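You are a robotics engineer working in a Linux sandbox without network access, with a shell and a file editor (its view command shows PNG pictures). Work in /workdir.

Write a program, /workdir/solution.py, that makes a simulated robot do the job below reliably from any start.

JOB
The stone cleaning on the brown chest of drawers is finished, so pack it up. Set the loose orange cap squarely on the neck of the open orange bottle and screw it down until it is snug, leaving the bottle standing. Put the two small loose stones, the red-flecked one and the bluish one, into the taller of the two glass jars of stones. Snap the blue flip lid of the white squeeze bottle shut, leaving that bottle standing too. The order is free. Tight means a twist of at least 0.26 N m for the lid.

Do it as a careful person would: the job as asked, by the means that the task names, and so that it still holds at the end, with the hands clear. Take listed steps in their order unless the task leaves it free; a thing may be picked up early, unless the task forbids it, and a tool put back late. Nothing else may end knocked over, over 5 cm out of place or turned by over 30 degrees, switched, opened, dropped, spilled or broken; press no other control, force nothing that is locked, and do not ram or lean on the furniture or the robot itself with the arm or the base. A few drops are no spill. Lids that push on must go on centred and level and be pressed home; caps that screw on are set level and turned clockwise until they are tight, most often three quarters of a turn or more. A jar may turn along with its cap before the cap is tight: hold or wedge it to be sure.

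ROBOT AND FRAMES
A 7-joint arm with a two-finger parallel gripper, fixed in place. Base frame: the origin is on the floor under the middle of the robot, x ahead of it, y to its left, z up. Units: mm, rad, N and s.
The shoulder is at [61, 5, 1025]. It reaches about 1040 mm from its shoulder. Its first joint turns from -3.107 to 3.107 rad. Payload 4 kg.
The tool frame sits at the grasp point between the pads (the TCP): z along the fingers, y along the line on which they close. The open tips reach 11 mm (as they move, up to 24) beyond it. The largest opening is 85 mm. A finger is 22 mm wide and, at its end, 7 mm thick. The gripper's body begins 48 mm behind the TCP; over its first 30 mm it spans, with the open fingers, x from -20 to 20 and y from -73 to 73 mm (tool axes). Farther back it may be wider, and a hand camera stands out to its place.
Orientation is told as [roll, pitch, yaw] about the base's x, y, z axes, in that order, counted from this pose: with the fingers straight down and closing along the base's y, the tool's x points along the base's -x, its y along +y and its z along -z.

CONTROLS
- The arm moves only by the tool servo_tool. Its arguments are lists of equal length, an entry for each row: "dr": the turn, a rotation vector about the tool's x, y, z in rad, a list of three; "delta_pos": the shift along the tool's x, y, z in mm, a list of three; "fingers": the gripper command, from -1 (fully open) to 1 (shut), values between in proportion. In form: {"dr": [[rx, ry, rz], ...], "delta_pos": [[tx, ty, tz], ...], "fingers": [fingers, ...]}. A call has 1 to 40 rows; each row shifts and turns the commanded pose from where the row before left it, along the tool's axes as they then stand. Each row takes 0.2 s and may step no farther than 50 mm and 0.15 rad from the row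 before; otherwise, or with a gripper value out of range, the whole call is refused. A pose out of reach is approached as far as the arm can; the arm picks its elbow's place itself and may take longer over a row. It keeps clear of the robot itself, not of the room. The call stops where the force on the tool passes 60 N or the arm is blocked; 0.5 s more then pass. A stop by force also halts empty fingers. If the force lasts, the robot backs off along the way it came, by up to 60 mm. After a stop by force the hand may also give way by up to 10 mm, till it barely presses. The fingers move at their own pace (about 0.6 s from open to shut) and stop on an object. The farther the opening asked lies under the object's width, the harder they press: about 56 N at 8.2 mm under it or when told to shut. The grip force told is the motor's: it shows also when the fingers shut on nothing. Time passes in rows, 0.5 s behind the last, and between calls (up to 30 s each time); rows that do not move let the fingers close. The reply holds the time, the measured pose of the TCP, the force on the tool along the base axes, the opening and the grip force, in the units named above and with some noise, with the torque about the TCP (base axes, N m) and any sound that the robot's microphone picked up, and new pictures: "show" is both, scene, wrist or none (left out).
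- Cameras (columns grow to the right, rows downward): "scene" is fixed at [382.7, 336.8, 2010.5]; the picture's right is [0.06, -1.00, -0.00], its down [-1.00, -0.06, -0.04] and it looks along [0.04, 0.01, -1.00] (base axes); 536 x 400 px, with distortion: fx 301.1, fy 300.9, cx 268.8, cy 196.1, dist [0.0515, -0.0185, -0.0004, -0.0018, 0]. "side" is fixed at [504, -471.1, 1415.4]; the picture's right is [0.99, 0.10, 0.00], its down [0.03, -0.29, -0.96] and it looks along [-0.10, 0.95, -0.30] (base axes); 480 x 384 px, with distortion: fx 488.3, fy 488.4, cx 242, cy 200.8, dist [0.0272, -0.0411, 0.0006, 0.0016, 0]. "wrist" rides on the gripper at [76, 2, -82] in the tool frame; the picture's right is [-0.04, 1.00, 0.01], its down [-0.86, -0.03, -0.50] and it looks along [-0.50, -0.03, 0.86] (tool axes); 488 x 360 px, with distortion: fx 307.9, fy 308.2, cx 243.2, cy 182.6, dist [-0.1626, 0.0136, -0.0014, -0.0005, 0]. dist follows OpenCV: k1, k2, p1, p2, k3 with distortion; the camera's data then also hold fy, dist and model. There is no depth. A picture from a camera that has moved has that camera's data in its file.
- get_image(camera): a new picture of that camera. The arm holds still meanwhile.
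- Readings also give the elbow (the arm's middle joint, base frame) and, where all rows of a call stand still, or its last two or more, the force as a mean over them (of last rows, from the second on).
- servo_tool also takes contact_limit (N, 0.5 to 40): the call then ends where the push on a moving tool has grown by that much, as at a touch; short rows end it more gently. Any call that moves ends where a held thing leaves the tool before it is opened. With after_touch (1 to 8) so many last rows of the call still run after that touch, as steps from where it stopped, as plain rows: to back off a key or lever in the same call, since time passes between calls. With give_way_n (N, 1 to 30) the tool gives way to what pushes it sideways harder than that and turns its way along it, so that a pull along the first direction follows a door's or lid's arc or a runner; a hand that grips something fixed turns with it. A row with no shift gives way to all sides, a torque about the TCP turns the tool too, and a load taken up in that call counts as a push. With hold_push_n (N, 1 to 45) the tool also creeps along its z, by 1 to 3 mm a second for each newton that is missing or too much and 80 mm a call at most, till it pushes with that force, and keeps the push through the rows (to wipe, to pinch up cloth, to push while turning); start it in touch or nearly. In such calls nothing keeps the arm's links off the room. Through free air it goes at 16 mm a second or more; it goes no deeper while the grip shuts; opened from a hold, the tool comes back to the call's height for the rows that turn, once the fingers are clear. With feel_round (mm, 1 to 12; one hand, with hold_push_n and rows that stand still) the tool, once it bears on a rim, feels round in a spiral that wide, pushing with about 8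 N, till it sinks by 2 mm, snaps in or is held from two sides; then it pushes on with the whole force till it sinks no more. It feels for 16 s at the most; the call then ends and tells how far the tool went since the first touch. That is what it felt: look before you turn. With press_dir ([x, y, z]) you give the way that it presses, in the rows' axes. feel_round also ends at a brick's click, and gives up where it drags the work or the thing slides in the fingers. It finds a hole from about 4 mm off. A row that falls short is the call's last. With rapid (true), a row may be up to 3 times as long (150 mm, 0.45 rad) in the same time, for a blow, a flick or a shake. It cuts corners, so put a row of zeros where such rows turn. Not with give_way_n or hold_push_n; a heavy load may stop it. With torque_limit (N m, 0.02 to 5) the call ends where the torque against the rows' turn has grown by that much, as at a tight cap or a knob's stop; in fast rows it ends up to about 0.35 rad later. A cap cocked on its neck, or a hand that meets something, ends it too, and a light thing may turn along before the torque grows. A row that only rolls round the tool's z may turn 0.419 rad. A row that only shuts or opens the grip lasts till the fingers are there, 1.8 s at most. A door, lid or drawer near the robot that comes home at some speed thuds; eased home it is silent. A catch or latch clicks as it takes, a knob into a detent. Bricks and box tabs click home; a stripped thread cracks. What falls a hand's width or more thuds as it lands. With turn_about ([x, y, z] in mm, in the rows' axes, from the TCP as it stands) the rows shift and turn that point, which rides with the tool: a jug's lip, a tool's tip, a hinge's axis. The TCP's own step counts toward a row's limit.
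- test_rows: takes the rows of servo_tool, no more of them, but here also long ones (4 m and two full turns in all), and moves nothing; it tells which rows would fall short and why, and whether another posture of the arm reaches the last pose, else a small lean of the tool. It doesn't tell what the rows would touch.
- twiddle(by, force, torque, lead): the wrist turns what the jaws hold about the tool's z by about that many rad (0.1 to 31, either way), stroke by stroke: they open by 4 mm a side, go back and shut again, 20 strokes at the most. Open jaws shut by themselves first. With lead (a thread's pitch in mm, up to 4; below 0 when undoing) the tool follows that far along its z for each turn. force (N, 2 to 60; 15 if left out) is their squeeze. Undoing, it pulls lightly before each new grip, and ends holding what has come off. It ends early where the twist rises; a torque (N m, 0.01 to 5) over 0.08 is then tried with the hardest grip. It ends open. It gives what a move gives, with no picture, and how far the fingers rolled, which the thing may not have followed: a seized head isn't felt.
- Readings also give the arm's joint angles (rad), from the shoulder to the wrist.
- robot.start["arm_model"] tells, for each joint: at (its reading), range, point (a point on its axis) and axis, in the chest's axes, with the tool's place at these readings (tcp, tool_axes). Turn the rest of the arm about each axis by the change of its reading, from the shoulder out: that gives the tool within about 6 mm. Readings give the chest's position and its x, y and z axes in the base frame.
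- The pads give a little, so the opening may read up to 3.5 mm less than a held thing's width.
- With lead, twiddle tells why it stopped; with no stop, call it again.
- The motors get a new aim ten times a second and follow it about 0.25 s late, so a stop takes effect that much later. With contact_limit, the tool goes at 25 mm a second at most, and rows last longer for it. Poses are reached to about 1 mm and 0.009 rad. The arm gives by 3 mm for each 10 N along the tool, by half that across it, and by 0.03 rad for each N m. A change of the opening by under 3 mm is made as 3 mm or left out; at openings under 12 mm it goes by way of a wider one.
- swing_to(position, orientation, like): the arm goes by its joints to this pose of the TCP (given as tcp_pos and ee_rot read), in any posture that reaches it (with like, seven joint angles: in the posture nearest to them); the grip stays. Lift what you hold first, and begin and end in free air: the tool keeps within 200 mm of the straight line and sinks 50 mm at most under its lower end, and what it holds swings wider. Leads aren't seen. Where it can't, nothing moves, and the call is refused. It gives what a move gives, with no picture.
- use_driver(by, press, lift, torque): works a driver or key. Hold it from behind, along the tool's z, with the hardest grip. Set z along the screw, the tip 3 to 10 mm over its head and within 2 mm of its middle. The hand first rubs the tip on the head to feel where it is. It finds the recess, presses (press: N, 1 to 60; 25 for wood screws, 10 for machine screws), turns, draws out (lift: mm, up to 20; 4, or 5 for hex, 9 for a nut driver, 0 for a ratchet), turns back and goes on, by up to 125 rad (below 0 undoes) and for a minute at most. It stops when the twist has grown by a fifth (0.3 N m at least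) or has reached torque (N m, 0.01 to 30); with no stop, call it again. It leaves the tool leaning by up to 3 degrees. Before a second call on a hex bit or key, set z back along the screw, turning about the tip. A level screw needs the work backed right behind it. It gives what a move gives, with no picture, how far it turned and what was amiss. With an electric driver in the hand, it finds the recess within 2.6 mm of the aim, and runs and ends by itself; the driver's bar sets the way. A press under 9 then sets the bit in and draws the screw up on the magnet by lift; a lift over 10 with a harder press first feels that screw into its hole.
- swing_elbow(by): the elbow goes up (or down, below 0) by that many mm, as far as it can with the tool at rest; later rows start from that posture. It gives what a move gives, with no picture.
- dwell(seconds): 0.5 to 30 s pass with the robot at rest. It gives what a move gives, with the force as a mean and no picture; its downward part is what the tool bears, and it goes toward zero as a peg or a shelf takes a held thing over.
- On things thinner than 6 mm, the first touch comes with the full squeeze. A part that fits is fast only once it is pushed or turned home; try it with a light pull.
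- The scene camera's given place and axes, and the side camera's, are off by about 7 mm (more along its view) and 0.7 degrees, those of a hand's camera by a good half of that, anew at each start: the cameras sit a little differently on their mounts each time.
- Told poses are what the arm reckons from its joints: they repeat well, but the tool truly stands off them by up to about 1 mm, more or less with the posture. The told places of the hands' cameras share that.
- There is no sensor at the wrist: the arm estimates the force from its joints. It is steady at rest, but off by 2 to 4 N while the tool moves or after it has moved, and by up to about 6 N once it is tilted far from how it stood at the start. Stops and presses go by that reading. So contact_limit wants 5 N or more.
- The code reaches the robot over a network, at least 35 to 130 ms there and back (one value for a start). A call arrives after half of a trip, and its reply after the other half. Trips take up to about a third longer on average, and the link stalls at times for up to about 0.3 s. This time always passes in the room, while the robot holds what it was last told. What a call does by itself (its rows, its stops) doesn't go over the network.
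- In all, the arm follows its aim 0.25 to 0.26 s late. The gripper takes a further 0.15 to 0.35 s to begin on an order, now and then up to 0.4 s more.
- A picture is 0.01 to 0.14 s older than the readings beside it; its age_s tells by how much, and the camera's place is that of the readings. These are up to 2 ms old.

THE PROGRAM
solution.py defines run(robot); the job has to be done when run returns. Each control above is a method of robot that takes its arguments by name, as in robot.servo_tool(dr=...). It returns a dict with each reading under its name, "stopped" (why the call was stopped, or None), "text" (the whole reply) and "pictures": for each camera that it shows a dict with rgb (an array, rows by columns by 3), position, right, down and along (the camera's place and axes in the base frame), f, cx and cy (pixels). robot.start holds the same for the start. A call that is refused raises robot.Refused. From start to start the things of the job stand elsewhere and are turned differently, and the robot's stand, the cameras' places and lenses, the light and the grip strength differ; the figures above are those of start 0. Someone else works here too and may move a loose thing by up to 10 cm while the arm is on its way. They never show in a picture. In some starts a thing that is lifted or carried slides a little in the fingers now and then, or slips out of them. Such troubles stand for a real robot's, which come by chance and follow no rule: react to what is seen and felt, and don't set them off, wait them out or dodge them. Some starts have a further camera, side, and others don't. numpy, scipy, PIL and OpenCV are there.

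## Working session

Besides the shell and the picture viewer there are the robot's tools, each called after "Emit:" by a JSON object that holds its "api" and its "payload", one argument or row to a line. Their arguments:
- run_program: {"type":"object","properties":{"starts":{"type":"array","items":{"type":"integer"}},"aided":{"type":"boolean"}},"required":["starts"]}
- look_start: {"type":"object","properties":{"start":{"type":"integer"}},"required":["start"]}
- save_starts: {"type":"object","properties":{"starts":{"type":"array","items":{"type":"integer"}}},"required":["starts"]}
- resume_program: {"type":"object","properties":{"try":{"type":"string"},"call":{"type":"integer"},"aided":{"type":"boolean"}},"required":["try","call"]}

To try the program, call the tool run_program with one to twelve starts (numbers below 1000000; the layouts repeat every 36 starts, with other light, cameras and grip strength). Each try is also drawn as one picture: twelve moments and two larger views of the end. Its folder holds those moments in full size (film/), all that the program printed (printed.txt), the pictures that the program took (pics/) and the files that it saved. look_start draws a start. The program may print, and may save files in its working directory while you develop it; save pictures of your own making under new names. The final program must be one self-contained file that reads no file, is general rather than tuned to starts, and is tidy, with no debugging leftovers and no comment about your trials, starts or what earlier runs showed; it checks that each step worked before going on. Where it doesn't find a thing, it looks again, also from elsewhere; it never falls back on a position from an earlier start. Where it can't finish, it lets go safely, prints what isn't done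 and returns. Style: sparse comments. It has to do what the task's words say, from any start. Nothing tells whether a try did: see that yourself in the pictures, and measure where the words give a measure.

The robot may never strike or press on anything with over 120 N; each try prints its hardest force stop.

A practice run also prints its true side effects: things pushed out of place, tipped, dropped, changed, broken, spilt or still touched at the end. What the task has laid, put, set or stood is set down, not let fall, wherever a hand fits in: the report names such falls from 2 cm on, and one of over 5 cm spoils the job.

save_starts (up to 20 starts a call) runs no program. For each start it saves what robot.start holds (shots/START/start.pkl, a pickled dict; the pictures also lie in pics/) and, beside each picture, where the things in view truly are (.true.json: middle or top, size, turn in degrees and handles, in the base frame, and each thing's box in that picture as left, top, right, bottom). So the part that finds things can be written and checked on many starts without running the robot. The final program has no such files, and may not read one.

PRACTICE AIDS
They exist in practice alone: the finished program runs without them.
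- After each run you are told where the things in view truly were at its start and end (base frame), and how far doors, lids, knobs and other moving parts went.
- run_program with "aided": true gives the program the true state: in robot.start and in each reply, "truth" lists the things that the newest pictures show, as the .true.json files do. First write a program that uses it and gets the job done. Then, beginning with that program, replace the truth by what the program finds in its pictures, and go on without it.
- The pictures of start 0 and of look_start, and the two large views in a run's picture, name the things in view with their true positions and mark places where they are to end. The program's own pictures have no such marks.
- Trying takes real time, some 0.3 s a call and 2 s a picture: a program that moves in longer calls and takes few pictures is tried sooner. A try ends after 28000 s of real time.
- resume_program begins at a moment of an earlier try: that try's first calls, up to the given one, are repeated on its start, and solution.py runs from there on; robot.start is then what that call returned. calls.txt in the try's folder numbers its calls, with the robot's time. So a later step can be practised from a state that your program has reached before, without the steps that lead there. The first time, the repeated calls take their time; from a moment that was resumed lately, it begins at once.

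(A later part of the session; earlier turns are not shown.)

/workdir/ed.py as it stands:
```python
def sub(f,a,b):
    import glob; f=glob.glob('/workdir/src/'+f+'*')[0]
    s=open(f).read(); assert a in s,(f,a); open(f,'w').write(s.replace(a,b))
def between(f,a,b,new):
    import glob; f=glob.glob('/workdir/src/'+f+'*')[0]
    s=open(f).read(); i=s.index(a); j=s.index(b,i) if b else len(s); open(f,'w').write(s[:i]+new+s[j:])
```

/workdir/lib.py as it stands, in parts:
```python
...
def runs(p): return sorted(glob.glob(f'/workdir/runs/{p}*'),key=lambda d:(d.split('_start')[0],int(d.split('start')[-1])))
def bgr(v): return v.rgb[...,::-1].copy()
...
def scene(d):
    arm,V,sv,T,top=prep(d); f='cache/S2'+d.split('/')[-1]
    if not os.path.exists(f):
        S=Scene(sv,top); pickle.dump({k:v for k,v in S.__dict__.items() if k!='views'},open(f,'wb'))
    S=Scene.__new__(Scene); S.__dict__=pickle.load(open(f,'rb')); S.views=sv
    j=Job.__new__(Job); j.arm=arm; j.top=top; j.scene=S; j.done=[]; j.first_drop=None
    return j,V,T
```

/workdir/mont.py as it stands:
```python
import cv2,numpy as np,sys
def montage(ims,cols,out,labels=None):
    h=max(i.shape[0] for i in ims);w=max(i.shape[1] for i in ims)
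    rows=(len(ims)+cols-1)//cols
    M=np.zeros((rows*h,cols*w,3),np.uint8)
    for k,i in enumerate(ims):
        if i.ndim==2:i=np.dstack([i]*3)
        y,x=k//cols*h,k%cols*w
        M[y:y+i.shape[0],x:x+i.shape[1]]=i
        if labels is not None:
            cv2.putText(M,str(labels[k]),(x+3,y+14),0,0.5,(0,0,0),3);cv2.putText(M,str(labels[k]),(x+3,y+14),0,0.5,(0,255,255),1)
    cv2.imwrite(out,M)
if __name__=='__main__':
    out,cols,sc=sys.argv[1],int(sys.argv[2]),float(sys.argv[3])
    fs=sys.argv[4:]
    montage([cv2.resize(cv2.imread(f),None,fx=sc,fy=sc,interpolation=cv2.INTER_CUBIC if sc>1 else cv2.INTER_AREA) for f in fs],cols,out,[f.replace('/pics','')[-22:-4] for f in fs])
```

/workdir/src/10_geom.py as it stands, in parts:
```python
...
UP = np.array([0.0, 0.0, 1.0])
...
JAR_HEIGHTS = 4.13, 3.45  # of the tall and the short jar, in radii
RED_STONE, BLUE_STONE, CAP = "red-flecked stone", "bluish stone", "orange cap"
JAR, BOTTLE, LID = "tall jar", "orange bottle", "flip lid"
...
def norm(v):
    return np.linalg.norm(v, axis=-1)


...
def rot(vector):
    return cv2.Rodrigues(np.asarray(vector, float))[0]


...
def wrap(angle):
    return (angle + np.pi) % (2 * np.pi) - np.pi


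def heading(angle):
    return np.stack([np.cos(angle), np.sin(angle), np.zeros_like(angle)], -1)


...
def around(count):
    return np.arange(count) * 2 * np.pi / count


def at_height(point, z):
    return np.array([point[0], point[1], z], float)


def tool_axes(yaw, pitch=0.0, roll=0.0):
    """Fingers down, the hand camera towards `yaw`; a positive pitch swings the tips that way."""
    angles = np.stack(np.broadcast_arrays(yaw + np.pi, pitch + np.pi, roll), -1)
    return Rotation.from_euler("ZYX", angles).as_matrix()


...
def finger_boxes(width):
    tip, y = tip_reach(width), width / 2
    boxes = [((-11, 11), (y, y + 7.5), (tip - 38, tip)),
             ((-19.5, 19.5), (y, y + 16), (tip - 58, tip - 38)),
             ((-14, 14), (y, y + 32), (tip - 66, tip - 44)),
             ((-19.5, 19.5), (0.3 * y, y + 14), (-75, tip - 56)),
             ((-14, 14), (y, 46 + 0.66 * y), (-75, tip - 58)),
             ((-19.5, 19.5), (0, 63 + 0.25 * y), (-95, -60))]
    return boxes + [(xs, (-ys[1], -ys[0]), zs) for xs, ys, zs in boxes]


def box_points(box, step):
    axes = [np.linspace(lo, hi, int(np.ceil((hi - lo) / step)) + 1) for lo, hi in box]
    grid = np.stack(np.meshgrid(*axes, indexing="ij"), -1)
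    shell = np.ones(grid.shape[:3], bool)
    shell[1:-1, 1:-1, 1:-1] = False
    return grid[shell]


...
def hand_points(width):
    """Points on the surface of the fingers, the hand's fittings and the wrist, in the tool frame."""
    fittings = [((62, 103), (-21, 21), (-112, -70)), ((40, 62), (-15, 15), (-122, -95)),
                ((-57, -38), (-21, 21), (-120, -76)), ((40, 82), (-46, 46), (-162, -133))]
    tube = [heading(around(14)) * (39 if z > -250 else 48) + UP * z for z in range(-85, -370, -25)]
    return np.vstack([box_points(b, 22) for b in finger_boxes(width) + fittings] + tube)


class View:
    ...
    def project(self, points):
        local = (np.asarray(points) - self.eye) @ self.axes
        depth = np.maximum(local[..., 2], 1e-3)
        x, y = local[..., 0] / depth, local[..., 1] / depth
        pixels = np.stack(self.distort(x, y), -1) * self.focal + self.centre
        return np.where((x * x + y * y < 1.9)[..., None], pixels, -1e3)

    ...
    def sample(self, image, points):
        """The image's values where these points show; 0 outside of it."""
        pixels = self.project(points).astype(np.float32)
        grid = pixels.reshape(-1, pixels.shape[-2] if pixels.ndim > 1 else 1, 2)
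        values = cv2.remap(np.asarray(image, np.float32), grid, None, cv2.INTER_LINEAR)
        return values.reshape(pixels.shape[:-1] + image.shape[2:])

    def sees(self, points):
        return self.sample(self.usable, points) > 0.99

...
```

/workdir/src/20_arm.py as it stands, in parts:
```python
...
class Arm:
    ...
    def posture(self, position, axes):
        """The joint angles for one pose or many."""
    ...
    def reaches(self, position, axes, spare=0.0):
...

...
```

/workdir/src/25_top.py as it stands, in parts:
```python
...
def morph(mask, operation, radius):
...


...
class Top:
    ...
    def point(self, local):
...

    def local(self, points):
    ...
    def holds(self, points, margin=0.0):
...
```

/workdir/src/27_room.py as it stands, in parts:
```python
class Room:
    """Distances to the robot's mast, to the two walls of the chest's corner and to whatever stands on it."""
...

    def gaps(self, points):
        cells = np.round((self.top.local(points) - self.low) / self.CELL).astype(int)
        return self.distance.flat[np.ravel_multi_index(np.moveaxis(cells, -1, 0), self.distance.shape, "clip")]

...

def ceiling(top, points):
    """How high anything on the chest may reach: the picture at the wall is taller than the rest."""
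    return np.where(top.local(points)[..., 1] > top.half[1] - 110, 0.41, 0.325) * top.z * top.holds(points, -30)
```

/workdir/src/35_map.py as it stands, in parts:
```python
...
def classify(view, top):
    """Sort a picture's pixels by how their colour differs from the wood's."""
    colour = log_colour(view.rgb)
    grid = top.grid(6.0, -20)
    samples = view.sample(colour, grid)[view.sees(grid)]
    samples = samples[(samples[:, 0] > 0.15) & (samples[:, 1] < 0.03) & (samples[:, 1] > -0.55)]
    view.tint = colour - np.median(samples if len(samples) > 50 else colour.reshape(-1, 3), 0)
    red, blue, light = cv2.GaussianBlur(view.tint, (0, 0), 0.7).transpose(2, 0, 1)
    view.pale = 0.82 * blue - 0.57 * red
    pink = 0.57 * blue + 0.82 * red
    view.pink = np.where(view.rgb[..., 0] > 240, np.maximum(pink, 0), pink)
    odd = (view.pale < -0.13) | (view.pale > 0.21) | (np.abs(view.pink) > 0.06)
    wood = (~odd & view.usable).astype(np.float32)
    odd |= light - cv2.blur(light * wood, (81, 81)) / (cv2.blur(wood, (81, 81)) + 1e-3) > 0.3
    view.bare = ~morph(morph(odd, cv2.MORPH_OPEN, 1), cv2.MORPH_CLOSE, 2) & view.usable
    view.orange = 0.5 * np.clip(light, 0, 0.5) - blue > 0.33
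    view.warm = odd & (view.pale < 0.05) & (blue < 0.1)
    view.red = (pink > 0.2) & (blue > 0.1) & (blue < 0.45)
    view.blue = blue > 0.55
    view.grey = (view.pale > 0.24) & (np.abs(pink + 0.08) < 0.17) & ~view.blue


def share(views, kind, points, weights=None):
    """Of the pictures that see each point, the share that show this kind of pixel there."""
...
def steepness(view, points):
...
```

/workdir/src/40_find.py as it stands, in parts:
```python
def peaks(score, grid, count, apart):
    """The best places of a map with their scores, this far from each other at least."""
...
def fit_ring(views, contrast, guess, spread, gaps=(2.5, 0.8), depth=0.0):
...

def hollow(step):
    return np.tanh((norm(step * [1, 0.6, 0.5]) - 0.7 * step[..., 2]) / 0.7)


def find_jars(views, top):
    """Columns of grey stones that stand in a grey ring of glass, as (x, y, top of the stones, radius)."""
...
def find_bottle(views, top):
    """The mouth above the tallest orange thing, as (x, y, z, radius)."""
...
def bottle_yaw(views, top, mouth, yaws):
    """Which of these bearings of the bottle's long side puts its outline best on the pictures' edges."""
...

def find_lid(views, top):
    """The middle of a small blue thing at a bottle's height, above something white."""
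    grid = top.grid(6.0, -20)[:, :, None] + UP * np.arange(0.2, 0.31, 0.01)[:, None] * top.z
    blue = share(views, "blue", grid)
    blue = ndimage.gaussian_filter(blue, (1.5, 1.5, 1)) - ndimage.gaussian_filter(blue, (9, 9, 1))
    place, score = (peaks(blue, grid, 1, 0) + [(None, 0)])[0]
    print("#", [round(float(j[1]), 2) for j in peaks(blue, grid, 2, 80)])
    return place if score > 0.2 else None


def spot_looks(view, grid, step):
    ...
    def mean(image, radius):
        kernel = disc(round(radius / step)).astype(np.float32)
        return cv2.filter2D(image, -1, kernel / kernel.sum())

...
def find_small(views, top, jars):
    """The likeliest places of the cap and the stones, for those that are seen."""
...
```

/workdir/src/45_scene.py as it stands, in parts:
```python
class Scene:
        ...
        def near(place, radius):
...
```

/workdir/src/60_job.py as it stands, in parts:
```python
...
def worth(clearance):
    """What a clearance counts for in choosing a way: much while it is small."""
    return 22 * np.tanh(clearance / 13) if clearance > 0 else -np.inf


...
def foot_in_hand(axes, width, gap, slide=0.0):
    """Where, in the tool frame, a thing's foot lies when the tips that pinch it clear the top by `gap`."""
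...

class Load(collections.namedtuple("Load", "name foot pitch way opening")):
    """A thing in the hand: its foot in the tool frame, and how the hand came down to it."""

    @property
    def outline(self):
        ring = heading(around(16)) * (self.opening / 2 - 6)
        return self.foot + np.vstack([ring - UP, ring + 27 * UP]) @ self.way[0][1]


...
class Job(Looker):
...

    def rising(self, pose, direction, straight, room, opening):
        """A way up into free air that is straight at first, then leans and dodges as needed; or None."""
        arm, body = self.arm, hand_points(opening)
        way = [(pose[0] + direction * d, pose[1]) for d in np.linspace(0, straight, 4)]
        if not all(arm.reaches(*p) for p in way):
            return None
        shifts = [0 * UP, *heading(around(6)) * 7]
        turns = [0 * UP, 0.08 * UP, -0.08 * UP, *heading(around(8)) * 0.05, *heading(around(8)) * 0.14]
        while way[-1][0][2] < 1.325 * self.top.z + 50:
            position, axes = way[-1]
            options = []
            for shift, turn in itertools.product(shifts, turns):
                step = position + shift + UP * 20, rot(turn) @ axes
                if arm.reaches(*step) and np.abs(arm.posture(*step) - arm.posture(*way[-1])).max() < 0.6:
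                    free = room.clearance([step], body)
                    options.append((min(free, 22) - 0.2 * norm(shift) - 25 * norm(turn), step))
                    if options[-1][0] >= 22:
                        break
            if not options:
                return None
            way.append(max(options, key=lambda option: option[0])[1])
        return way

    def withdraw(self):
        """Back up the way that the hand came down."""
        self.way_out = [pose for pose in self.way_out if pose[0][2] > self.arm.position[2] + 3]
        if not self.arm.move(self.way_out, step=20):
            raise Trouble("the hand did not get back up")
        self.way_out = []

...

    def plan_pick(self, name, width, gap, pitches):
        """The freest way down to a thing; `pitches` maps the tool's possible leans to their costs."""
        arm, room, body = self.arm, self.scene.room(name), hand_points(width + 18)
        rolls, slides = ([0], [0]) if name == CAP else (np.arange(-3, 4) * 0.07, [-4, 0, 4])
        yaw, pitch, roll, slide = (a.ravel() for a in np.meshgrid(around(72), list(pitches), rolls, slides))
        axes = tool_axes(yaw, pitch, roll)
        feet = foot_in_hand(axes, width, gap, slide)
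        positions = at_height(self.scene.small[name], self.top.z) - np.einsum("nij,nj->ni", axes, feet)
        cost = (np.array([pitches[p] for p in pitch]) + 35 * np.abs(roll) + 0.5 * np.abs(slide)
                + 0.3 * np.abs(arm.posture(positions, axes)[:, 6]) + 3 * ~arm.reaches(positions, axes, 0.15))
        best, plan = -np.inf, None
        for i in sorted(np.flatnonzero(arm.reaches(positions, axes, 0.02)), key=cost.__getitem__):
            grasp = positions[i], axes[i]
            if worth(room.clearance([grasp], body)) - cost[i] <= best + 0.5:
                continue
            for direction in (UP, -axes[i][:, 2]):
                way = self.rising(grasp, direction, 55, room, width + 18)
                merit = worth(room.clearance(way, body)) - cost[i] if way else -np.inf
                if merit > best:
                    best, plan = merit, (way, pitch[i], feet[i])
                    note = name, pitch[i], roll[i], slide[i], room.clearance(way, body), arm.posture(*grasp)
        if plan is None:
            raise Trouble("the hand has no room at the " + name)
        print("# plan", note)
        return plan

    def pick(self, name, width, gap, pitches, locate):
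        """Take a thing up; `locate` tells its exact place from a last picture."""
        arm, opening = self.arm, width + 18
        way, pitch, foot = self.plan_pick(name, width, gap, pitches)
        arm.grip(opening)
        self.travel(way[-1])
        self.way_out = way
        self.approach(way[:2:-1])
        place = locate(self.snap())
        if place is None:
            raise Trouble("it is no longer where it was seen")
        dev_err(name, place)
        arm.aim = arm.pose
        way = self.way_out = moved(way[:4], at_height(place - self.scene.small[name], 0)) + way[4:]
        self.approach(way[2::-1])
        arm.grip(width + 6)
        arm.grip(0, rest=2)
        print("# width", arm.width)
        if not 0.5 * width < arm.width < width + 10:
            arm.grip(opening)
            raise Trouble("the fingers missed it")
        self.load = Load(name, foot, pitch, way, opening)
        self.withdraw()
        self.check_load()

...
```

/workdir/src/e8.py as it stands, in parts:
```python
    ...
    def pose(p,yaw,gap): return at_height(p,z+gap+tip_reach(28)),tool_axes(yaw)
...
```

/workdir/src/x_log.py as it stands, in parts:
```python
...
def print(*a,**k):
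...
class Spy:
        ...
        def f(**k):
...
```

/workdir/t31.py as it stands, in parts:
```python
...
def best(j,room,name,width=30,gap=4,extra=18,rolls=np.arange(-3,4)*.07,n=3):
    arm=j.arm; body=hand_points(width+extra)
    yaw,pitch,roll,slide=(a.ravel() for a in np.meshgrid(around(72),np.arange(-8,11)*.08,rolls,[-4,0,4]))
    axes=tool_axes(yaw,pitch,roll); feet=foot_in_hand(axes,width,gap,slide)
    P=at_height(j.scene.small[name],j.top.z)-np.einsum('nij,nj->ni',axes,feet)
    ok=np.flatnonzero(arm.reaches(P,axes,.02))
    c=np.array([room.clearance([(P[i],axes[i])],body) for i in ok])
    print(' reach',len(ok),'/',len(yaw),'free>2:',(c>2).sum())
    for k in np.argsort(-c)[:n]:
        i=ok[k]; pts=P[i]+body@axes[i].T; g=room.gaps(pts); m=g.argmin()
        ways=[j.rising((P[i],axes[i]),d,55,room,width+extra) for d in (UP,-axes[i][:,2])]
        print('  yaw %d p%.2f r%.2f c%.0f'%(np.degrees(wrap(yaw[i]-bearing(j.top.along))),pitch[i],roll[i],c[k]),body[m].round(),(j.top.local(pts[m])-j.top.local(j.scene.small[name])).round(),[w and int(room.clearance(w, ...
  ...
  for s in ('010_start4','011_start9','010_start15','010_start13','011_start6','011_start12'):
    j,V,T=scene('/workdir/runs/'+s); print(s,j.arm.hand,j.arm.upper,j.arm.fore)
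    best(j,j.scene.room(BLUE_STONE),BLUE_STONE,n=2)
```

View /workdir/v/a.png

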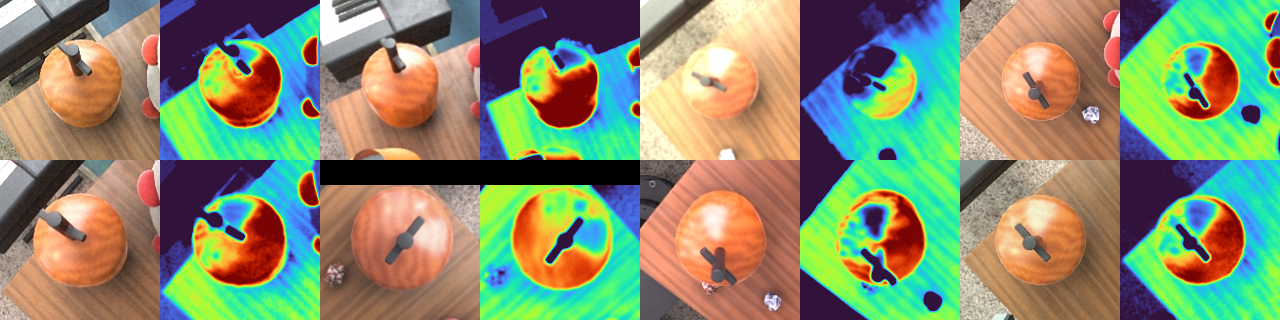

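```bash
cd /workdir && cat > t33.py <<'E'
from lib import *
def warmer(step): return np.tanh(step@[1,-.6,.6]/.2)
def find_urn(views, top):
    grid = top.grid(6.0)
    column = np.mean([share(views, "warm", grid + UP * h) for h in (30, 60, 90)], 0)
    return sorted([fit_ring(views, warmer, [*place[:2], 1.105 * top.z, 0.072*top.z], [28, 28, 0, 5], (5.0, 2.5), 20)
            for place, _ in peaks(cv2.GaussianBlur(column, (0, 0), 4), grid, 3, 100)],key=lambda f:-f[1])
for d in runs('010')+runs('011'):
    j,V,T=scene(d); t=time.time(); F=find_urn(j.scene.views,j.top); u=T['wooden urn']
    print(d[-2:],(F[0][0][:2]-u['centre'][:2]).round(),'%.0f'%(F[0][0][3]-u['size'][0]/2),[round(float(f[1]),2) for f in F[:2]],end=' | ',flush=True)
E
time python t33.py
```

```text
t1 [-3.  0.] -1 [0.77, 0.45] | t2 [-0. -0.] 4 [0.49, 0.34] | t3 [ 2. -0.] 2 [0.67, 0.45] | t4 [0. 5.] 3 [0.54, 0.31] | t7 [-5.  3.] 5 [0.38, 0.34] | t8 [-3.  0.] -0 [0.75, 0.33] | 11 [1. 1.] 3 [0.68, 0.41] | 13 [-0.  2.] 1 [0.66, 0.33] | 15 [-2.  4.] -0 [0.62, 0.36] | 16 [-1.  2.] 2 [0.57, 0.33] | 18 [-1.  1.] 1 [0.7, 0.48] | 19 [-1.  5.] -0 [0.58, 0.3] | t0 [-0.  1.] 2 [0.64, 0.36] | t5 [-0.  2.] 4 [0.49, 0.31] | t6 [-1.  1.] 3 [0.61, 0.34] | t9 [-1.  2.] -1 [0.4, 0.4] | 10 [1. 1.] 2 [0.67, 0.43] | 12 [-1.  1.] 3 [0.7, 0.4] | 14 [-0. -1.] 2 [0.63, 0.3] | 17 [-0.  0.] 3 [0.63, 0.41] | 38 [4. 5.] 2 [0.52, 0.34] | 40 [1. 2.] 3 [0.54, 0.33] | 49 [-1.  4.] -0 [0.5, 0.36] | 51 [-2. -0.] 1 [0.54, 0.33] | 
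real	1m34.548s
user	1m33.799s
sys	0m0.423s
```

```bash
cd /workdir && cp -r src src_v2 && python - <<'E'
from ed import *
sub('35_','''    view.grey = (view.pale > 0.24) & (np.abs(pink + 0.08) < 0.17) & ~view.blue
''','''    view.grey = (view.pale > 0.24) & (np.abs(pink + 0.08) < 0.17) & ~view.blue
    view.plush = morph(view.grey | (pink > 0.2) & (blue > 0.1) & (blue < 0.45), cv2.MORPH_CLOSE, 3)
''')
sub('35_','''    view.red = (pink > 0.2) & (blue > 0.1) & (blue < 0.45)
''','')
sub('40_','''def hollow(step):''','''def warmer(step):
    return np.tanh(step @ [1, -0.6, 0.6] / 0.2)


def hollow(step):''')
sub('40_','''def find_lid(views, top):''','''def find_urn(views, top):
    """The widest ring of the round wooden urn, which is lower than the bottle."""
    grid = top.grid(6.0)
    column = np.mean([share(views, "warm", grid + UP * h) for h in (30, 60, 90)], 0)
    column = cv2.GaussianBlur(column - share(views, "orange", grid + UP * 0.21 * top.z), (0, 0), 4)
    rings = [fit_ring(views, warmer, [*place[:2], 1.105 * top.z, 0.072 * top.z], [28, 28, 0, 5], (5.0, 2.5), 20)
             for place, _ in peaks(column, grid, 3, 100)]
    print("# urn", [round(float(j[1]), 2) for j in rings])
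    ring, score = max(rings, key=lambda fit: fit[1] - abs(fit[0][3] / top.z - 0.074) * 8, default=(None, 0))
    return ring if score > 0.25 else None


def find_lid(views, top):''')
open('src/45_scene.py','w').write('''def near(grid, place, radius):
    return norm(grid[..., :2] - place[:2]) < radius


class Scene:
    """Where the things of the job are, and how high the rest may reach."""

    def __init__(self, views, top):
        self.top, self.views = top, list(views)
        self.jars = find_jars(views, top)
        self.mouth = find_bottle(views, top)
        self.lid = find_lid(views, top)
        self.urn = find_urn(views, top)
        self.small = find_small(views, top, self.jars)
        self.known = [(place, 27) for place in self.small.values()]
        if self.urn is not None:
            self.known.append((self.urn, self.urn[3] + 25))
        if self.mouth is not None:
            self.known.append((self.mouth, 80))
            self.yaw = bottle_yaw(views, top, self.mouth, np.arange(-0.2, 3.4, 0.05))

    def clutter(self, grid):
        """Heights of what has no model: pale and orange things reach as high as nearly all pictures show them."""
        views, top, inside = self.views, self.top, self.top.holds(grid, 10)
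        taken = (share(views, "bare", grid, steepness) < 0.5) & inside
        for jar in self.jars:
            taken &= ~near(grid, jar, jar[3] + 10)
        taken = ndimage.binary_fill_holes(morph(taken, cv2.MORPH_OPEN, 2))
        taken |= morph(taken, cv2.MORPH_DILATE, 5) & ~inside
        brown = morph(taken & (share(views, "plush", grid + 30 * UP, steepness) < 0.3), cv2.MORPH_OPEN, 5)
        heights = np.where(morph(brown, cv2.MORPH_DILATE, 3), 0.205 * top.z, 36.0) * taken
        unknown = ~np.any([near(grid, *known) for known in self.known], 0) & taken
        heights *= unknown
        levels = np.arange(4.0, 0.42 * top.z, 6.0)
        for kind, cells in (("plush", taken), ("orange", unknown)):
            if cells.any():
                solid = share(views, kind, grid[cells][:, None] + UP * levels[:, None]) > 0.84
                hull = np.minimum((solid * (levels + 6)).max(1), ceiling(top, grid[cells]))
                heights[cells] = np.maximum(heights[cells], hull * (hull > 36))
        return heights

    def heights(self, grid, without):
        z, heights = self.top.z, self.clutter(grid)
        posts = [(place, 19, 24) for name, place in self.small.items() if name not in without]
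        posts += [(jar, jar[3], tall * jar[3]) for jar, tall in zip(self.jars, JAR_HEIGHTS)][JAR in without:]
        if self.urn is not None:
            posts += [(self.urn, part * self.urn[3], tall * z)
                      for part, tall in ((1, 0.14), (0.8, 0.155), (0.52, 0.22), (0.2, 0.26))]
        if self.lid is not None:
            if LID in without:
                heights = np.minimum(heights, np.where(near(grid, self.lid, 65), 0.205 * z, np.inf))
            else:
                posts.append((self.lid, 45, self.lid[2] + 55 - z))
        if self.mouth is not None:
            tall = self.mouth[2] - z
            oval = np.abs((grid - self.mouth) @ rot(UP * self.yaw))[..., :2] / [0.22 * tall, 0.145 * tall]
            heights = np.maximum(heights, 0.8 * tall * (np.sum(oval ** 2.5, -1) < 1))
            posts += [(self.mouth, 22, tall + 24), (self.mouth, 32, tall - 15)] * (BOTTLE not in without)
        for place, radius, height in posts:
            heights = np.maximum(heights, height * near(grid, place, radius))
        return heights

    def room(self, *without):
        return Room(self.top, lambda grid: self.heights(grid, without))


''')
sub('27_','0.41, 0.325','0.41, 0.35')
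E
sed -i "s#'cache/S2'#'cache/S3'#" lib.py
cat > t35.py <<'E'
from lib import *
import lib
lib.print=lambda *a:0
ims=[];lab=[]
for d in runs(sys.argv[1]):
    j,V,T=scene(d); S=j.scene; top=j.top; g=top.grid(4.0,40); t=time.time(); h=S.heights(g,())
    im=cv2.applyColorMap(np.clip(h*.75,0,255).astype(np.uint8),cv2.COLORMAP_TURBO)
    ims.append(cv2.resize(np.ascontiguousarray(np.rot90(im)),None,fx=1.5,fy=1.5,interpolation=0)); lab.append(d.split('start')[-1])
    b=T['cleaner bottle']; r=T['sock rabbit']
    print(lab[-1],'yaw%d'%np.degrees(wrap(2*(S.yaw-np.radians(b['yaw'])))/2),'urn%d'%norm((S.urn[:2]-T['wooden urn']['centre'][:2])),'rab%d'%(h[near(g,r['centre'],70)].max()-r['size'][2]),end=' | ',flush=True)
montage(ims,3,'v/%s.png'%sys.argv[1],lab)
E
(python t35.py 010 > /tmp/a.txt 2>&1 & python t35.py 011 > /tmp/b.txt 2>&1; wait); cat /tmp/a.txt /tmp/b.txt
```

```text
Traceback (most recent call last):
  File "/workdir/t35.py", line 6, in <module>
    j,V,T=scene(d); S=j.scene; top=j.top; g=top.grid(4.0,40); t=time.time(); h=S.heights(g,())
                                                                               ~~~~~~~~~^^^^^^
  File "/workdir/src/45_scene.py", line 56, in heights
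    oval = np.abs((grid - self.mouth) @ rot(UP * self.yaw))[..., :2] / [0.22 * tall, 0.145 * tall]
                   ~~~~~^~~~~~~~~~~~
ValueError: operands could not be broadcast together with shapes (259,117,3) (4,) 
Traceback (most recent call last):
  File "/workdir/t35.py", line 6, in <module>
    j,V,T=scene(d); S=j.scene; top=j.top; g=top.grid(4.0,40); t=time.time(); h=S.heights(g,())
                                                                               ~~~~~~~~~^^^^^^
  File "/workdir/src/45_scene.py", line 56, in heights
    oval = np.abs((grid - self.mouth) @ rot(UP * self.yaw))[..., :2] / [0.22 * tall, 0.145 * tall]
                   ~~~~~^~~~~~~~~~~~
ValueError: operands could not be broadcast together with shapes (287,128,3) (4,) 
```

View /workdir/v/010.png

```text
The path /workdir/v/010.png does not exist. Please provide a valid path.
```

```bash
cd /workdir && sed -i 's/(grid - self.mouth) @/(grid - self.mouth[:3]) @/' src/45_scene.py && (python t35.py 010 > /tmp/a.txt 2>&1 & python t35.py 011 > /tmp/b.txt 2>&1; wait); cat /tmp/a.txt /tmp/b.txt
```

```text
1 yaw-1 urn3 rab77 | 2 yaw0 urn0 rab5 | 3 yaw0 urn1 rab57 | 4 yaw0 urn5 rab-6 | 7 yaw0 urn6 rab14 | 8 yaw0 urn2 rab64 | 11 yaw-1 urn1 rab57 | 13 yaw1 urn1 rab18 | 15 yaw0 urn4 rab49 | 16 yaw0 urn2 rab45 | 18 yaw0 urn1 rab71 | 19 yaw0 urn4 rab-13 | 0 yaw1 urn0 rab38 | 5 yaw-1 urn1 rab61 | 6 yaw0 urn1 rab5 | 9 yaw-2 urn2 rab58 | 10 yaw0 urn1 rab35 | 12 yaw0 urn1 rab26 | 14 yaw0 urn0 rab46 | 17 yaw-1 urn0 rab63 | 38 yaw0 urn6 rab11 | 40 yaw0 urn2 rab-12 | 49 yaw1 urn3 rab23 | 51 yaw0 urn2 rab49 | 
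```

View /workdir/v/010.png

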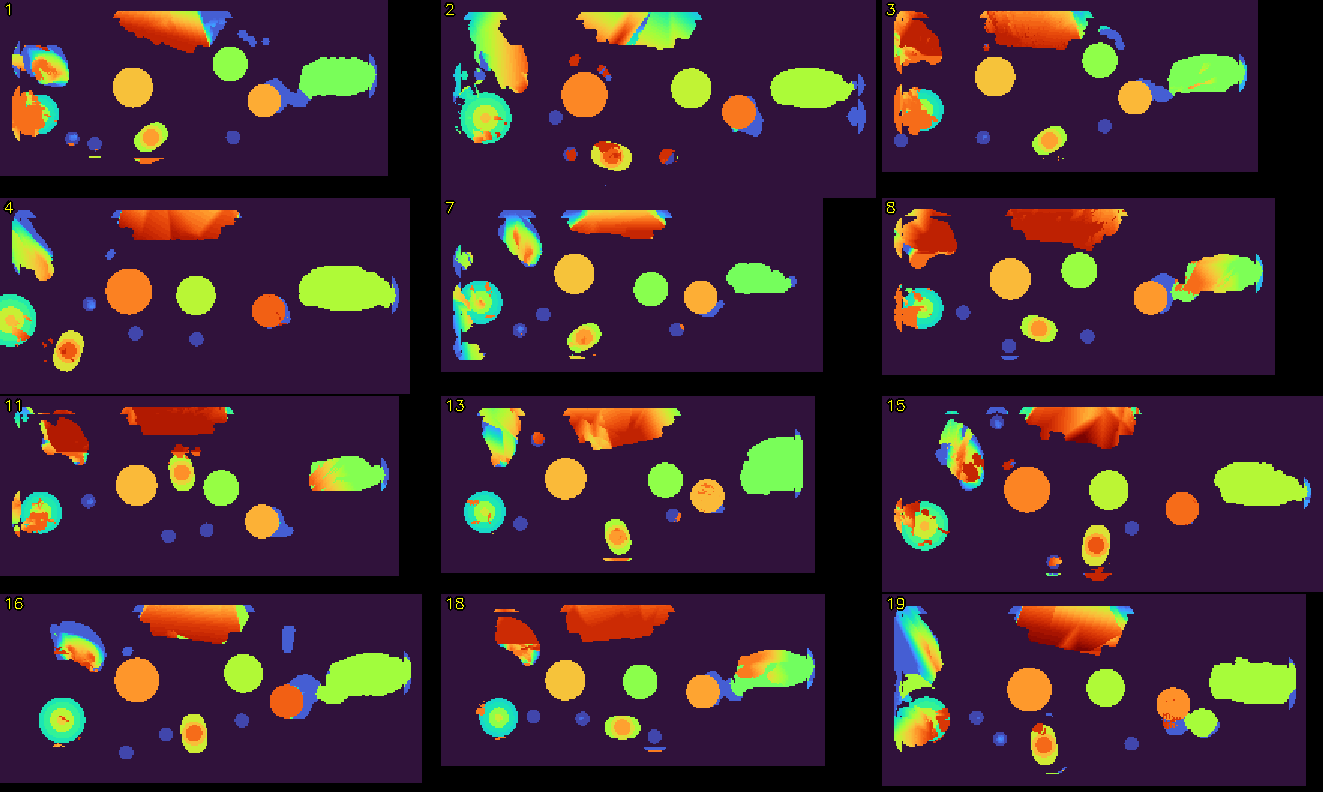

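```bash
cd /workdir && python - <<'E'
from ed import *
between('45_','        self.known = [','    def heights','''        self.known = [(place, 25) for place in self.small.values()] + [(jar, jar[3] + 14) for jar in self.jars]
        if self.urn is not None:
            self.known.append((self.urn, self.urn[3] + 14))
        if self.mouth is not None:
            self.yaw = bottle_yaw(views, top, self.mouth, np.arange(-0.2, 3.4, 0.05))
            self.known += [(self.mouth[:3] + heading(self.yaw) * side, 50) for side in (-22, 22)]

    def clutter(self, grid):
        """Heights of what has no model: pale and orange things reach as high as nearly all pictures show them."""
        views, top, inside = self.views, self.top, self.top.holds(grid, 10)
        taken = (share(views, "bare", grid, steepness) < 0.5) & inside
        for place, radius in self.known:
            taken &= ~near(grid, place, radius)
        taken = ndimage.binary_fill_holes(morph(taken, cv2.MORPH_OPEN, 3))
        taken |= morph(taken, cv2.MORPH_DILATE, 5) & ~inside
        brown = morph(taken & (share(views, "plush", grid + 30 * UP, steepness) < 0.3), cv2.MORPH_OPEN, 5)
        heights = np.where(morph(brown, cv2.MORPH_DILATE, 3), 0.205 * top.z, 36.0) * taken
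        levels = np.arange(42.0, 0.42 * top.z, 6.0)
        if taken.any():
            points = grid[taken][:, None] + UP * levels[:, None]
            seen = np.maximum(share(views, "usable", points), 0.3)
            solid = np.maximum(share(views, "plush", points), share(views, "orange", points)) > 0.84 * seen
            solid &= levels < ceiling(top, points)
            heights[taken] = np.maximum(heights[taken], (solid * (levels + 8)).max(1))
        return heights

''')
E
rm cache/S3*; (python t35.py 010 > /tmp/a.txt 2>&1 & python t35.py 011 > /tmp/b.txt 2>&1; wait); cat /tmp/a.txt /tmp/b.txt | sed 's/yaw[-0-9]* urn[0-9]* //g'
```

```text
1 rab76 | 2 rab69 | 3 rab62 | 4 rab40 | 7 rab12 | 8 rab69 | 11 rab61 | 13 rab69 | 15 rab106 | 16 rab43 | 18 rab77 | 19 rab27 | 0 rab78 | 5 rab64 | 6 rab27 | 9 rab74 | 10 rab39 | 12 rab49 | 14 rab86 | 17 rab67 | 38 rab15 | 40 rab82 | 49 rab69 | 51 rab52 | 
```

View /workdir/v/010.png

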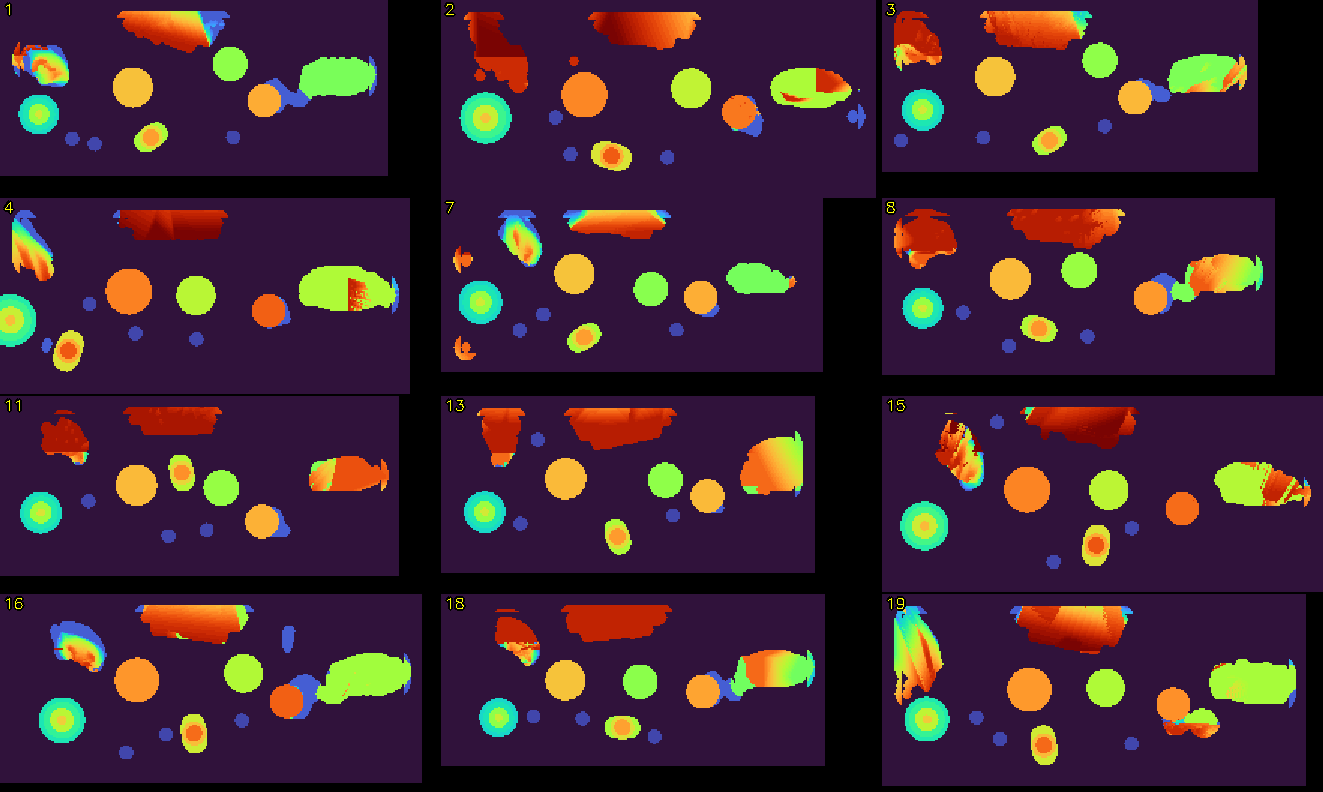

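```bash
cd /workdir && cat > t36.py <<'E'
from lib import *
ims=[]
for d in ['011_start6','011_start9','010_start13','010_start15']:
    j,V,T=scene('/workdir/runs/'+d); c=np.array(T['sock rabbit']['centre'])
    vs=sorted([v for v in j.scene.views if v.sees(c)],key=lambda v:-steepness(v,c)); print(d,len(vs))
    for v in (vs[0],vs[len(vs)//2],vs[-1]):
        p=v.project(c).astype(int); im=bgr(v)
        im[v.plush&~morph(v.plush,cv2.MORPH_ERODE,1)]=(0,255,0); im[v.bare&~morph(v.bare,cv2.MORPH_ERODE,1)]=(0,255,255)
        ims.append(cv2.copyMakeBorder(im,110,110,110,110,0)[p[1]:p[1]+220,p[0]:p[0]+220])
montage(ims,6,'v/a.png')
E
python t36.py
```

```text
011_start6 9
011_start9 7
010_start13 3
010_start15 5
```

View /workdir/v/a.png

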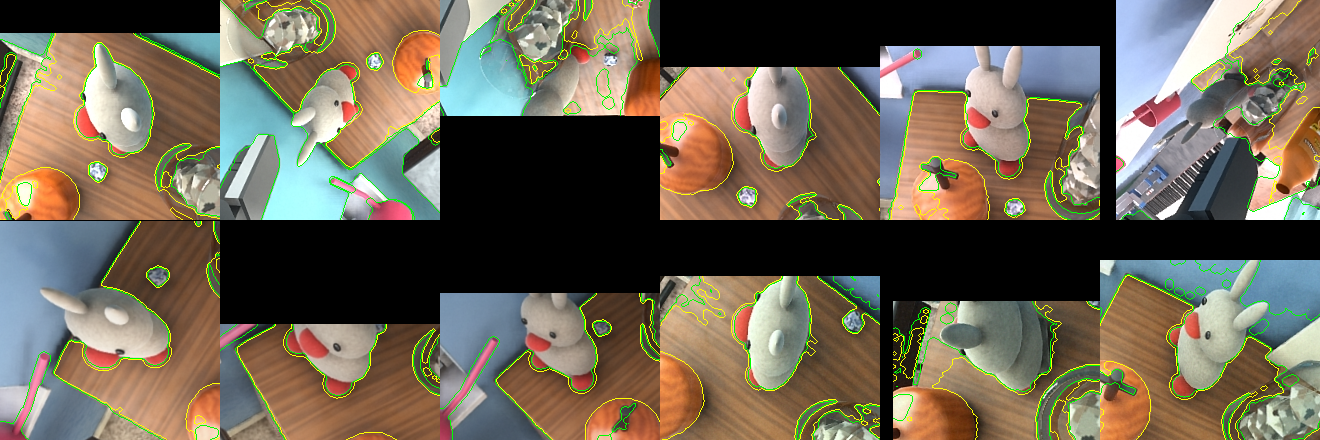

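```bash
cd /workdir && cat > t37.py <<'E'
from lib import *
for d in runs('010')+runs('011'):
    j,V,T=scene(d); top=j.top; c=np.array(T['sock rabbit']['centre'])+box_points([(-15,15),(-15,15),(-40,50)],10)
    w=top.point([[x,top.half[1]+15,z] for x in np.arange(-top.half[0],top.half[0],40) for z in (30,80,130) if x>150 or x<-230])
    s=np.array(T['mounted sketch']['centre'])+np.array([top.along*x+UP*z for x in range(-100,101,20) for z in (-40,0,40)])
    f=lambda p:np.concatenate([v.sample(v.pale,p)[v.sees(p)] for v in j.scene.views])
    print(d[-2:],'r',*(np.percentile(f(c),[10,90])*100).astype(int),'s',*(np.percentile(f(s),[10,90])*100).astype(int),'w',*(np.percentile(f(w),[35,60])*100).astype(int),end=' | ')
E
python t37.py
```

```text
t1 r 35 41 s 22 34 w 63 65 | t2 r 29 35 s 20 36 w 65 68 | t3 r 27 39 s 27 40 w 68 70 | t4 r 26 33 s 16 35 w 70 73 | t7 r 33 50 s 34 50 w 56 58 | t8 r 1 36 s 19 33 w 71 73 | 11 r 21 30 s 16 28 w 63 64 | 13 r 31 41 s 19 33 w 67 70 | 15 r 37 43 s 20 39 w 77 79 | 16 r 23 28 s 14 26 w 58 60 | 18 r 27 36 s 18 30 w 60 61 | 19 r 38 45 s 22 38 w 78 82 | t0 r 27 40 s 20 33 w 68 70 | t5 r 28 37 s 21 34 w 61 64 | t6 r 32 42 s 22 37 w 70 73 | t9 r 28 40 s 21 35 w 63 66 | 10 r 23 31 s 17 28 w 54 57 | 12 r 25 34 s 15 27 w 56 58 | 14 r 8 33 s 18 28 w 58 60 | 17 r 9 32 s 15 27 w 69 71 | 38 r 32 40 s 20 36 w 59 62 | 40 r 23 29 s 14 29 w 50 53 | 49 r 32 38 s 12 32 w 66 68 | 51 r 35 41 s 21 37 w 61 64 | 
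```

```bash
cd /workdir && python - <<'E'
from ed import *
sub('35_','''    view.plush = morph(view.grey | (pink > 0.2) & (blue > 0.1) & (blue < 0.45), cv2.MORPH_CLOSE, 3)
''','''    whitish = (view.pale > np.where(odd, 0.06, 0.17)) & (view.pale < 0.52)
    view.plush = morph(whitish | (pink > 0.2) & (blue > 0.1) & (blue < 0.45), cv2.MORPH_CLOSE, 3)
''')
sub('45_','''        brown = morph(taken & (share(views, "plush", grid + 30 * UP, steepness) < 0.3), cv2.MORPH_OPEN, 5)
        heights = np.where(morph(brown, cv2.MORPH_DILATE, 3), 0.205 * top.z, 36.0) * taken
''','''        brown = morph(taken & (share(views, "plush", grid + 30 * UP, steepness) < 0.3), cv2.MORPH_OPEN, 5)
        brown = morph(brown, cv2.MORPH_DILATE, 5)
        heights = np.where(brown, 0.205 * top.z, 36.0) * taken
''')
sub('45_','''            solid = np.maximum(share(views, "plush", points), share(views, "orange", points)) > 0.84 * seen
            solid &= levels < ceiling(top, points)
''','''            shown = np.maximum(share(views, "plush", points) * ~brown[taken][:, None], share(views, "orange", points))
            solid = (shown > 0.84 * seen) & (levels < ceiling(top, points))
''')
sub('10_','''             ((-14, 14), (y, y + 32), (tip - 66, tip - 44)),
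             ((-19.5, 19.5), (0.3 * y, y + 14), (-75, tip - 56)),
             ((-14, 14), (y, 46 + 0.66 * y), (-75, tip - 58)),
             ((-19.5, 19.5), (0, 63 + 0.25 * y), (-95, -60))]''','''             ((-14, 14), (y, y + 31), (tip - 70, tip - 50)),
             ((-19.5, 19.5), (0.3 * y, y + 14), (-75, tip - 56)),
             ((-14, 14), (y, 52 + 0.5 * y), (-70, tip - 72)),
             ((-14, 14), (0, 62 + 0.25 * y), (-95, tip - 88))]''')
E
sed -i 's/; print(s,j.arm.hand,j.arm.upper,j.arm.fore)/; print(s)/; s/np.arange(-8,11)\*.08/np.arange(-8,13)*.08/' t31.py; python t31.py
```

```text
010_start4
 reach 11395 / 31752 free>2: 0
  yaw 153 p0.08 r-0.07 c2 [-14.  55. -49.] [39. 37. 69.] [None, None] [0.9 1.2 0.  0.4 0.1 1.5 0.1]
  yaw 88 p0.96 r0.00 c-2 [-20. -38. -75.] [-40. -87.  42.] [-2, -2] [ 1.3  1.   0.   1.1  1.1  1.1 -2. ]
011_start9
 reach 24741 / 31752 free>2: 1
  yaw -138 p-0.16 r-0.21 c4 [ 14.  64. -51.] [-50.  19.  82.] [3, 3] [1.  0.7 0.  1.7 0.4 0.6 1. ]
  yaw 121 p0.48 r-0.21 c2 [ 14. -55. -29.] [-54. -36.  43.] [2, -2] [ 1.1  0.7  0.   1.8  1.1  0.5 -1.6]
010_start15
 reach 10298 / 31752 free>2: 2
  yaw 154 p0.32 r-0.21 c6 [ 14.  55. -29.] [24. 36. 64.] [6, 2] [ 0.2  0.9  0.   1.  -0.1  0.9  0.8]
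  yaw -50 p-0.24 r0.07 c4 [  0.  68. -67.] [-47. -60.  79.] [3, -2] [ 0.3  1.   0.   0.8 -0.   1.2 -2.8]
010_start13
 reach 24824 / 31752 free>2: 4
  yaw -130 p0.16 r-0.07 c4 [ 14. -68. -95.] [ 61. -45. 110.] [3, 2] [-0.1  0.8  0.   1.5 -0.2  0.9  2.6]
  yaw 9 p0.00 r0.00 c4 [ 14.  68. -95.] [ 29. -64. 111.] [3, 3] [ 0.   0.8  0.   1.6 -0.   0.7 -1.4]
011_start6
 reach 22102 / 31752 free>2: 0
  yaw 171 p0.64 r-0.21 c2 [ 14.  55. -29.] [27. 39. 61.] [2, -2] [ 0.7  0.8  0.   1.7 -0.8  1.   2.8]
  yaw 171 p0.64 r-0.21 c2 [ 14.  55. -29.] [27. 39. 61.] [2, -2] [ 0.7  0.8  0.   1.7 -0.8  1.   2.8]
011_start12
 reach 24413 / 31752 free>2: 88
  yaw 169 p-0.16 r-0.21 c10 [-57. -21. -76.] [ 36. -48. 100.] [10, 10] [0.9 0.7 0.  1.7 0.  0.4 2.2]
  yaw -105 p-0.24 r0.21 c9 [  0. -68. -67.] [ 40. -36.  99.] [9, 6] [ 0.9  0.7  0.   1.8  0.2  0.4 -2.9]
```

```bash
cd /workdir && python - <<'E'
from ed import *
between('27_','    def gaps(','def ceiling','''    def gaps(self, positions, axes, body, order=1):
        """The body's least distance from anything, for each of these poses."""
        turns = self.top.axes.T @ axes / self.CELL
        starts = (self.top.local(positions) - self.low) / self.CELL
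        parts = ((turns[i:i + 500] @ body.T + starts[i:i + 500, :, None]).swapaxes(0, 1)
                 for i in range(0, max(len(starts), 1), 500))
        return np.concatenate([ndimage.map_coordinates(self.distance, cells, order=order, mode="nearest").min(1)
                               for cells in parts])

    def clearance(self, poses, body):
        return self.gaps(*map(np.array, zip(*poses)), body).min()


''')
between('60_','    def rising(','    def withdraw','''    def rising(self, pose, direction, straight, room, opening):
        """A way up into free air that is straight at first, then leans and dodges as needed; or None."""
        arm, body = self.arm, hand_points(opening)
        way = [(pose[0] + direction * d, pose[1]) for d in np.linspace(0, straight, 4)]
        if not all(arm.reaches(*p) for p in way):
            return None
        dodges = np.random.default_rng(0).uniform(-1, 1, (400, 6)) * np.linspace(0, 1, 400)[:, None]
        shifts, turns = dodges[:, :3] * [12, 12, 0], dodges[:, 3:] * 0.13
        costs, turns = 0.2 * norm(shifts) + 25 * norm(turns), Rotation.from_rotvec(turns).as_matrix()
        while way[-1][0][2] < 1.35 * self.top.z + 40:
            positions, axes = way[-1][0] + shifts + UP * 20, turns @ way[-1][1]
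            smooth = np.abs(arm.posture(positions, axes) - arm.posture(*way[-1])).max(1) < 0.6
            good = np.flatnonzero(arm.reaches(positions, axes) & smooth)
            if not len(good):
                return None
            best = good[np.argmin(costs[good])]
            if room.clearance([(positions[best], axes[best])], body) < 22:
                best = good[np.argmax(2 * worth(room.gaps(positions[good], axes[good], body)) - costs[good])]
            way.append((positions[best], axes[best]))
        return way

''')
sub('60_','return 22 * np.tanh(clearance / 13) if clearance > 0 else -np.inf','return np.where(clearance > -1.5, 22 * np.tanh(clearance / 13), -np.inf)')
between('60_','    def plan_pick(','    def pick(','''    def plan_pick(self, room, place, width, opening, gap, rows, costs):
        """The best way down to a thing among grasps given as rows of yaw, pitch, roll and slide; and its clearance."""
        arm, body = self.arm, hand_points(opening)
        axes = tool_axes(*rows[:, :3].T)
        feet = foot_in_hand(axes, width, gap, rows[:, 3])
        positions = at_height(place, self.top.z) - np.einsum("nij,nj->ni", axes, feet)
        costs = costs + 0.3 * np.abs(arm.posture(positions, axes)[:, 6]) + 3 * ~arm.reaches(positions, axes, 0.15)
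        good = np.flatnonzero(arm.reaches(positions, axes, 0.02))
        hopes = worth(room.gaps(positions[good], axes[good], body)) - costs[good]
        best, load, clearance = -np.inf, None, -np.inf
        for hope, i in sorted(zip(hopes, good), reverse=True)[:40]:
            for direction in (UP, -axes[i][:, 2]):
                way = hope > best + 0.5 and self.rising((positions[i], axes[i]), direction, 36, room, opening)
                free = room.clearance(way, body) if way else -np.inf
                if worth(free) - costs[i] > best:
                    best, load, clearance = worth(free) - costs[i], Load(feet[i], rows[i, 1], way, opening), free
                    note = opening, rows[i], free, arm.posture(*way[0])
        if load: print("# plan", note)
        return load, clearance

''')
sub('60_','"name foot pitch way opening"','"foot pitch way opening"')
E
cat > t31.py <<'E'
from lib import *
import lib
np.set_printoptions(precision=2)
rows=np.array(list(itertools.product(around(72),np.arange(-8,13)*.08,np.arange(-4,5)*.06,[-5,0,5])))
costs=np.abs(rows)@[0,12,35,.5]
if __name__=='__main__':
  for s in sys.argv[1:] or ('010_start4','011_start40','011_start9','010_start15','011_start51','010_start13','011_start49','011_start6','011_start12'):
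    j,V,T=scene('/workdir/runs/'+s); print(s); room=j.scene.room(BLUE_STONE); w=round(.039*j.top.z); t=time.time()
    j.plan_pick(room,j.scene.small[BLUE_STONE],w,w+9,4,rows,costs*.3); print(round(time.time()-t))
E
python t31.py | tr '\n' ' ' | sed 's/array//g; s/np.float32//g; s/ 01/\n01/g'
```

```text
010_start4 # plan (43, ([ 1.13,  0.16, -0.12, -5.  ]), (-1.0868126), ([0.95, 1.05, 0.  , 0.65, 0.09, 1.27, 0.15])) 1
011_start40 # plan (43, ([ 1.13,  0.16, -0.12, -5.  ]), (1.4248765), ([0.95, 1.05, 0.  , 0.64, 0.09, 1.27, 0.16])) 1
011_start9 # plan (39, ([ 2.27, -0.16, -0.24,  0.  ]), (4.3442674), ([0.98, 0.74, 0.  , 1.7 , 0.42, 0.56, 0.97])) 1
010_start15 # plan (43, ([ 3.75, -0.24,  0.06,  0.  ]), (3.9798737), ([ 0.27,  0.99,  0.  ,  0.75, -0.02,  1.16, -2.8 ])) 1
011_start51 # plan (43, ([ 1.05,  0.32, -0.24,  0.  ]), (3.119923), ([ 0.26,  0.85,  0.  ,  1.07, -0.06,  0.82,  0.78])) 1
010_start13 # plan (38, ([ 4.8 ,  0.  , -0.06, -5.  ]), (4.472938), ([ 0.01,  0.82,  0.  ,  1.53,  0.01,  0.85, -1.5 ])) 1
011_start49 # plan (38, ([ 2.62,  0.  , -0.06,  5.  ]), (3.7840204), ([-0.02,  0.78,  0.  ,  1.63, -0.08,  0.71,  2.7 ])) 1
011_start6 # plan (39, ([ 3.05,  0.56, -0.24,  5.  ]), (5.1014433), ([ 0.73,  0.82,  0.  ,  1.74, -0.73,  0.95,  2.8 ])) 1
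011_start12 # plan (39, ([ 3.4 ,  0.08, -0.06,  0.  ]), (5.9808507), ([ 0.82,  0.89,  0.  ,  1.32, -0.11,  0.97,  2.64])) 1 
```

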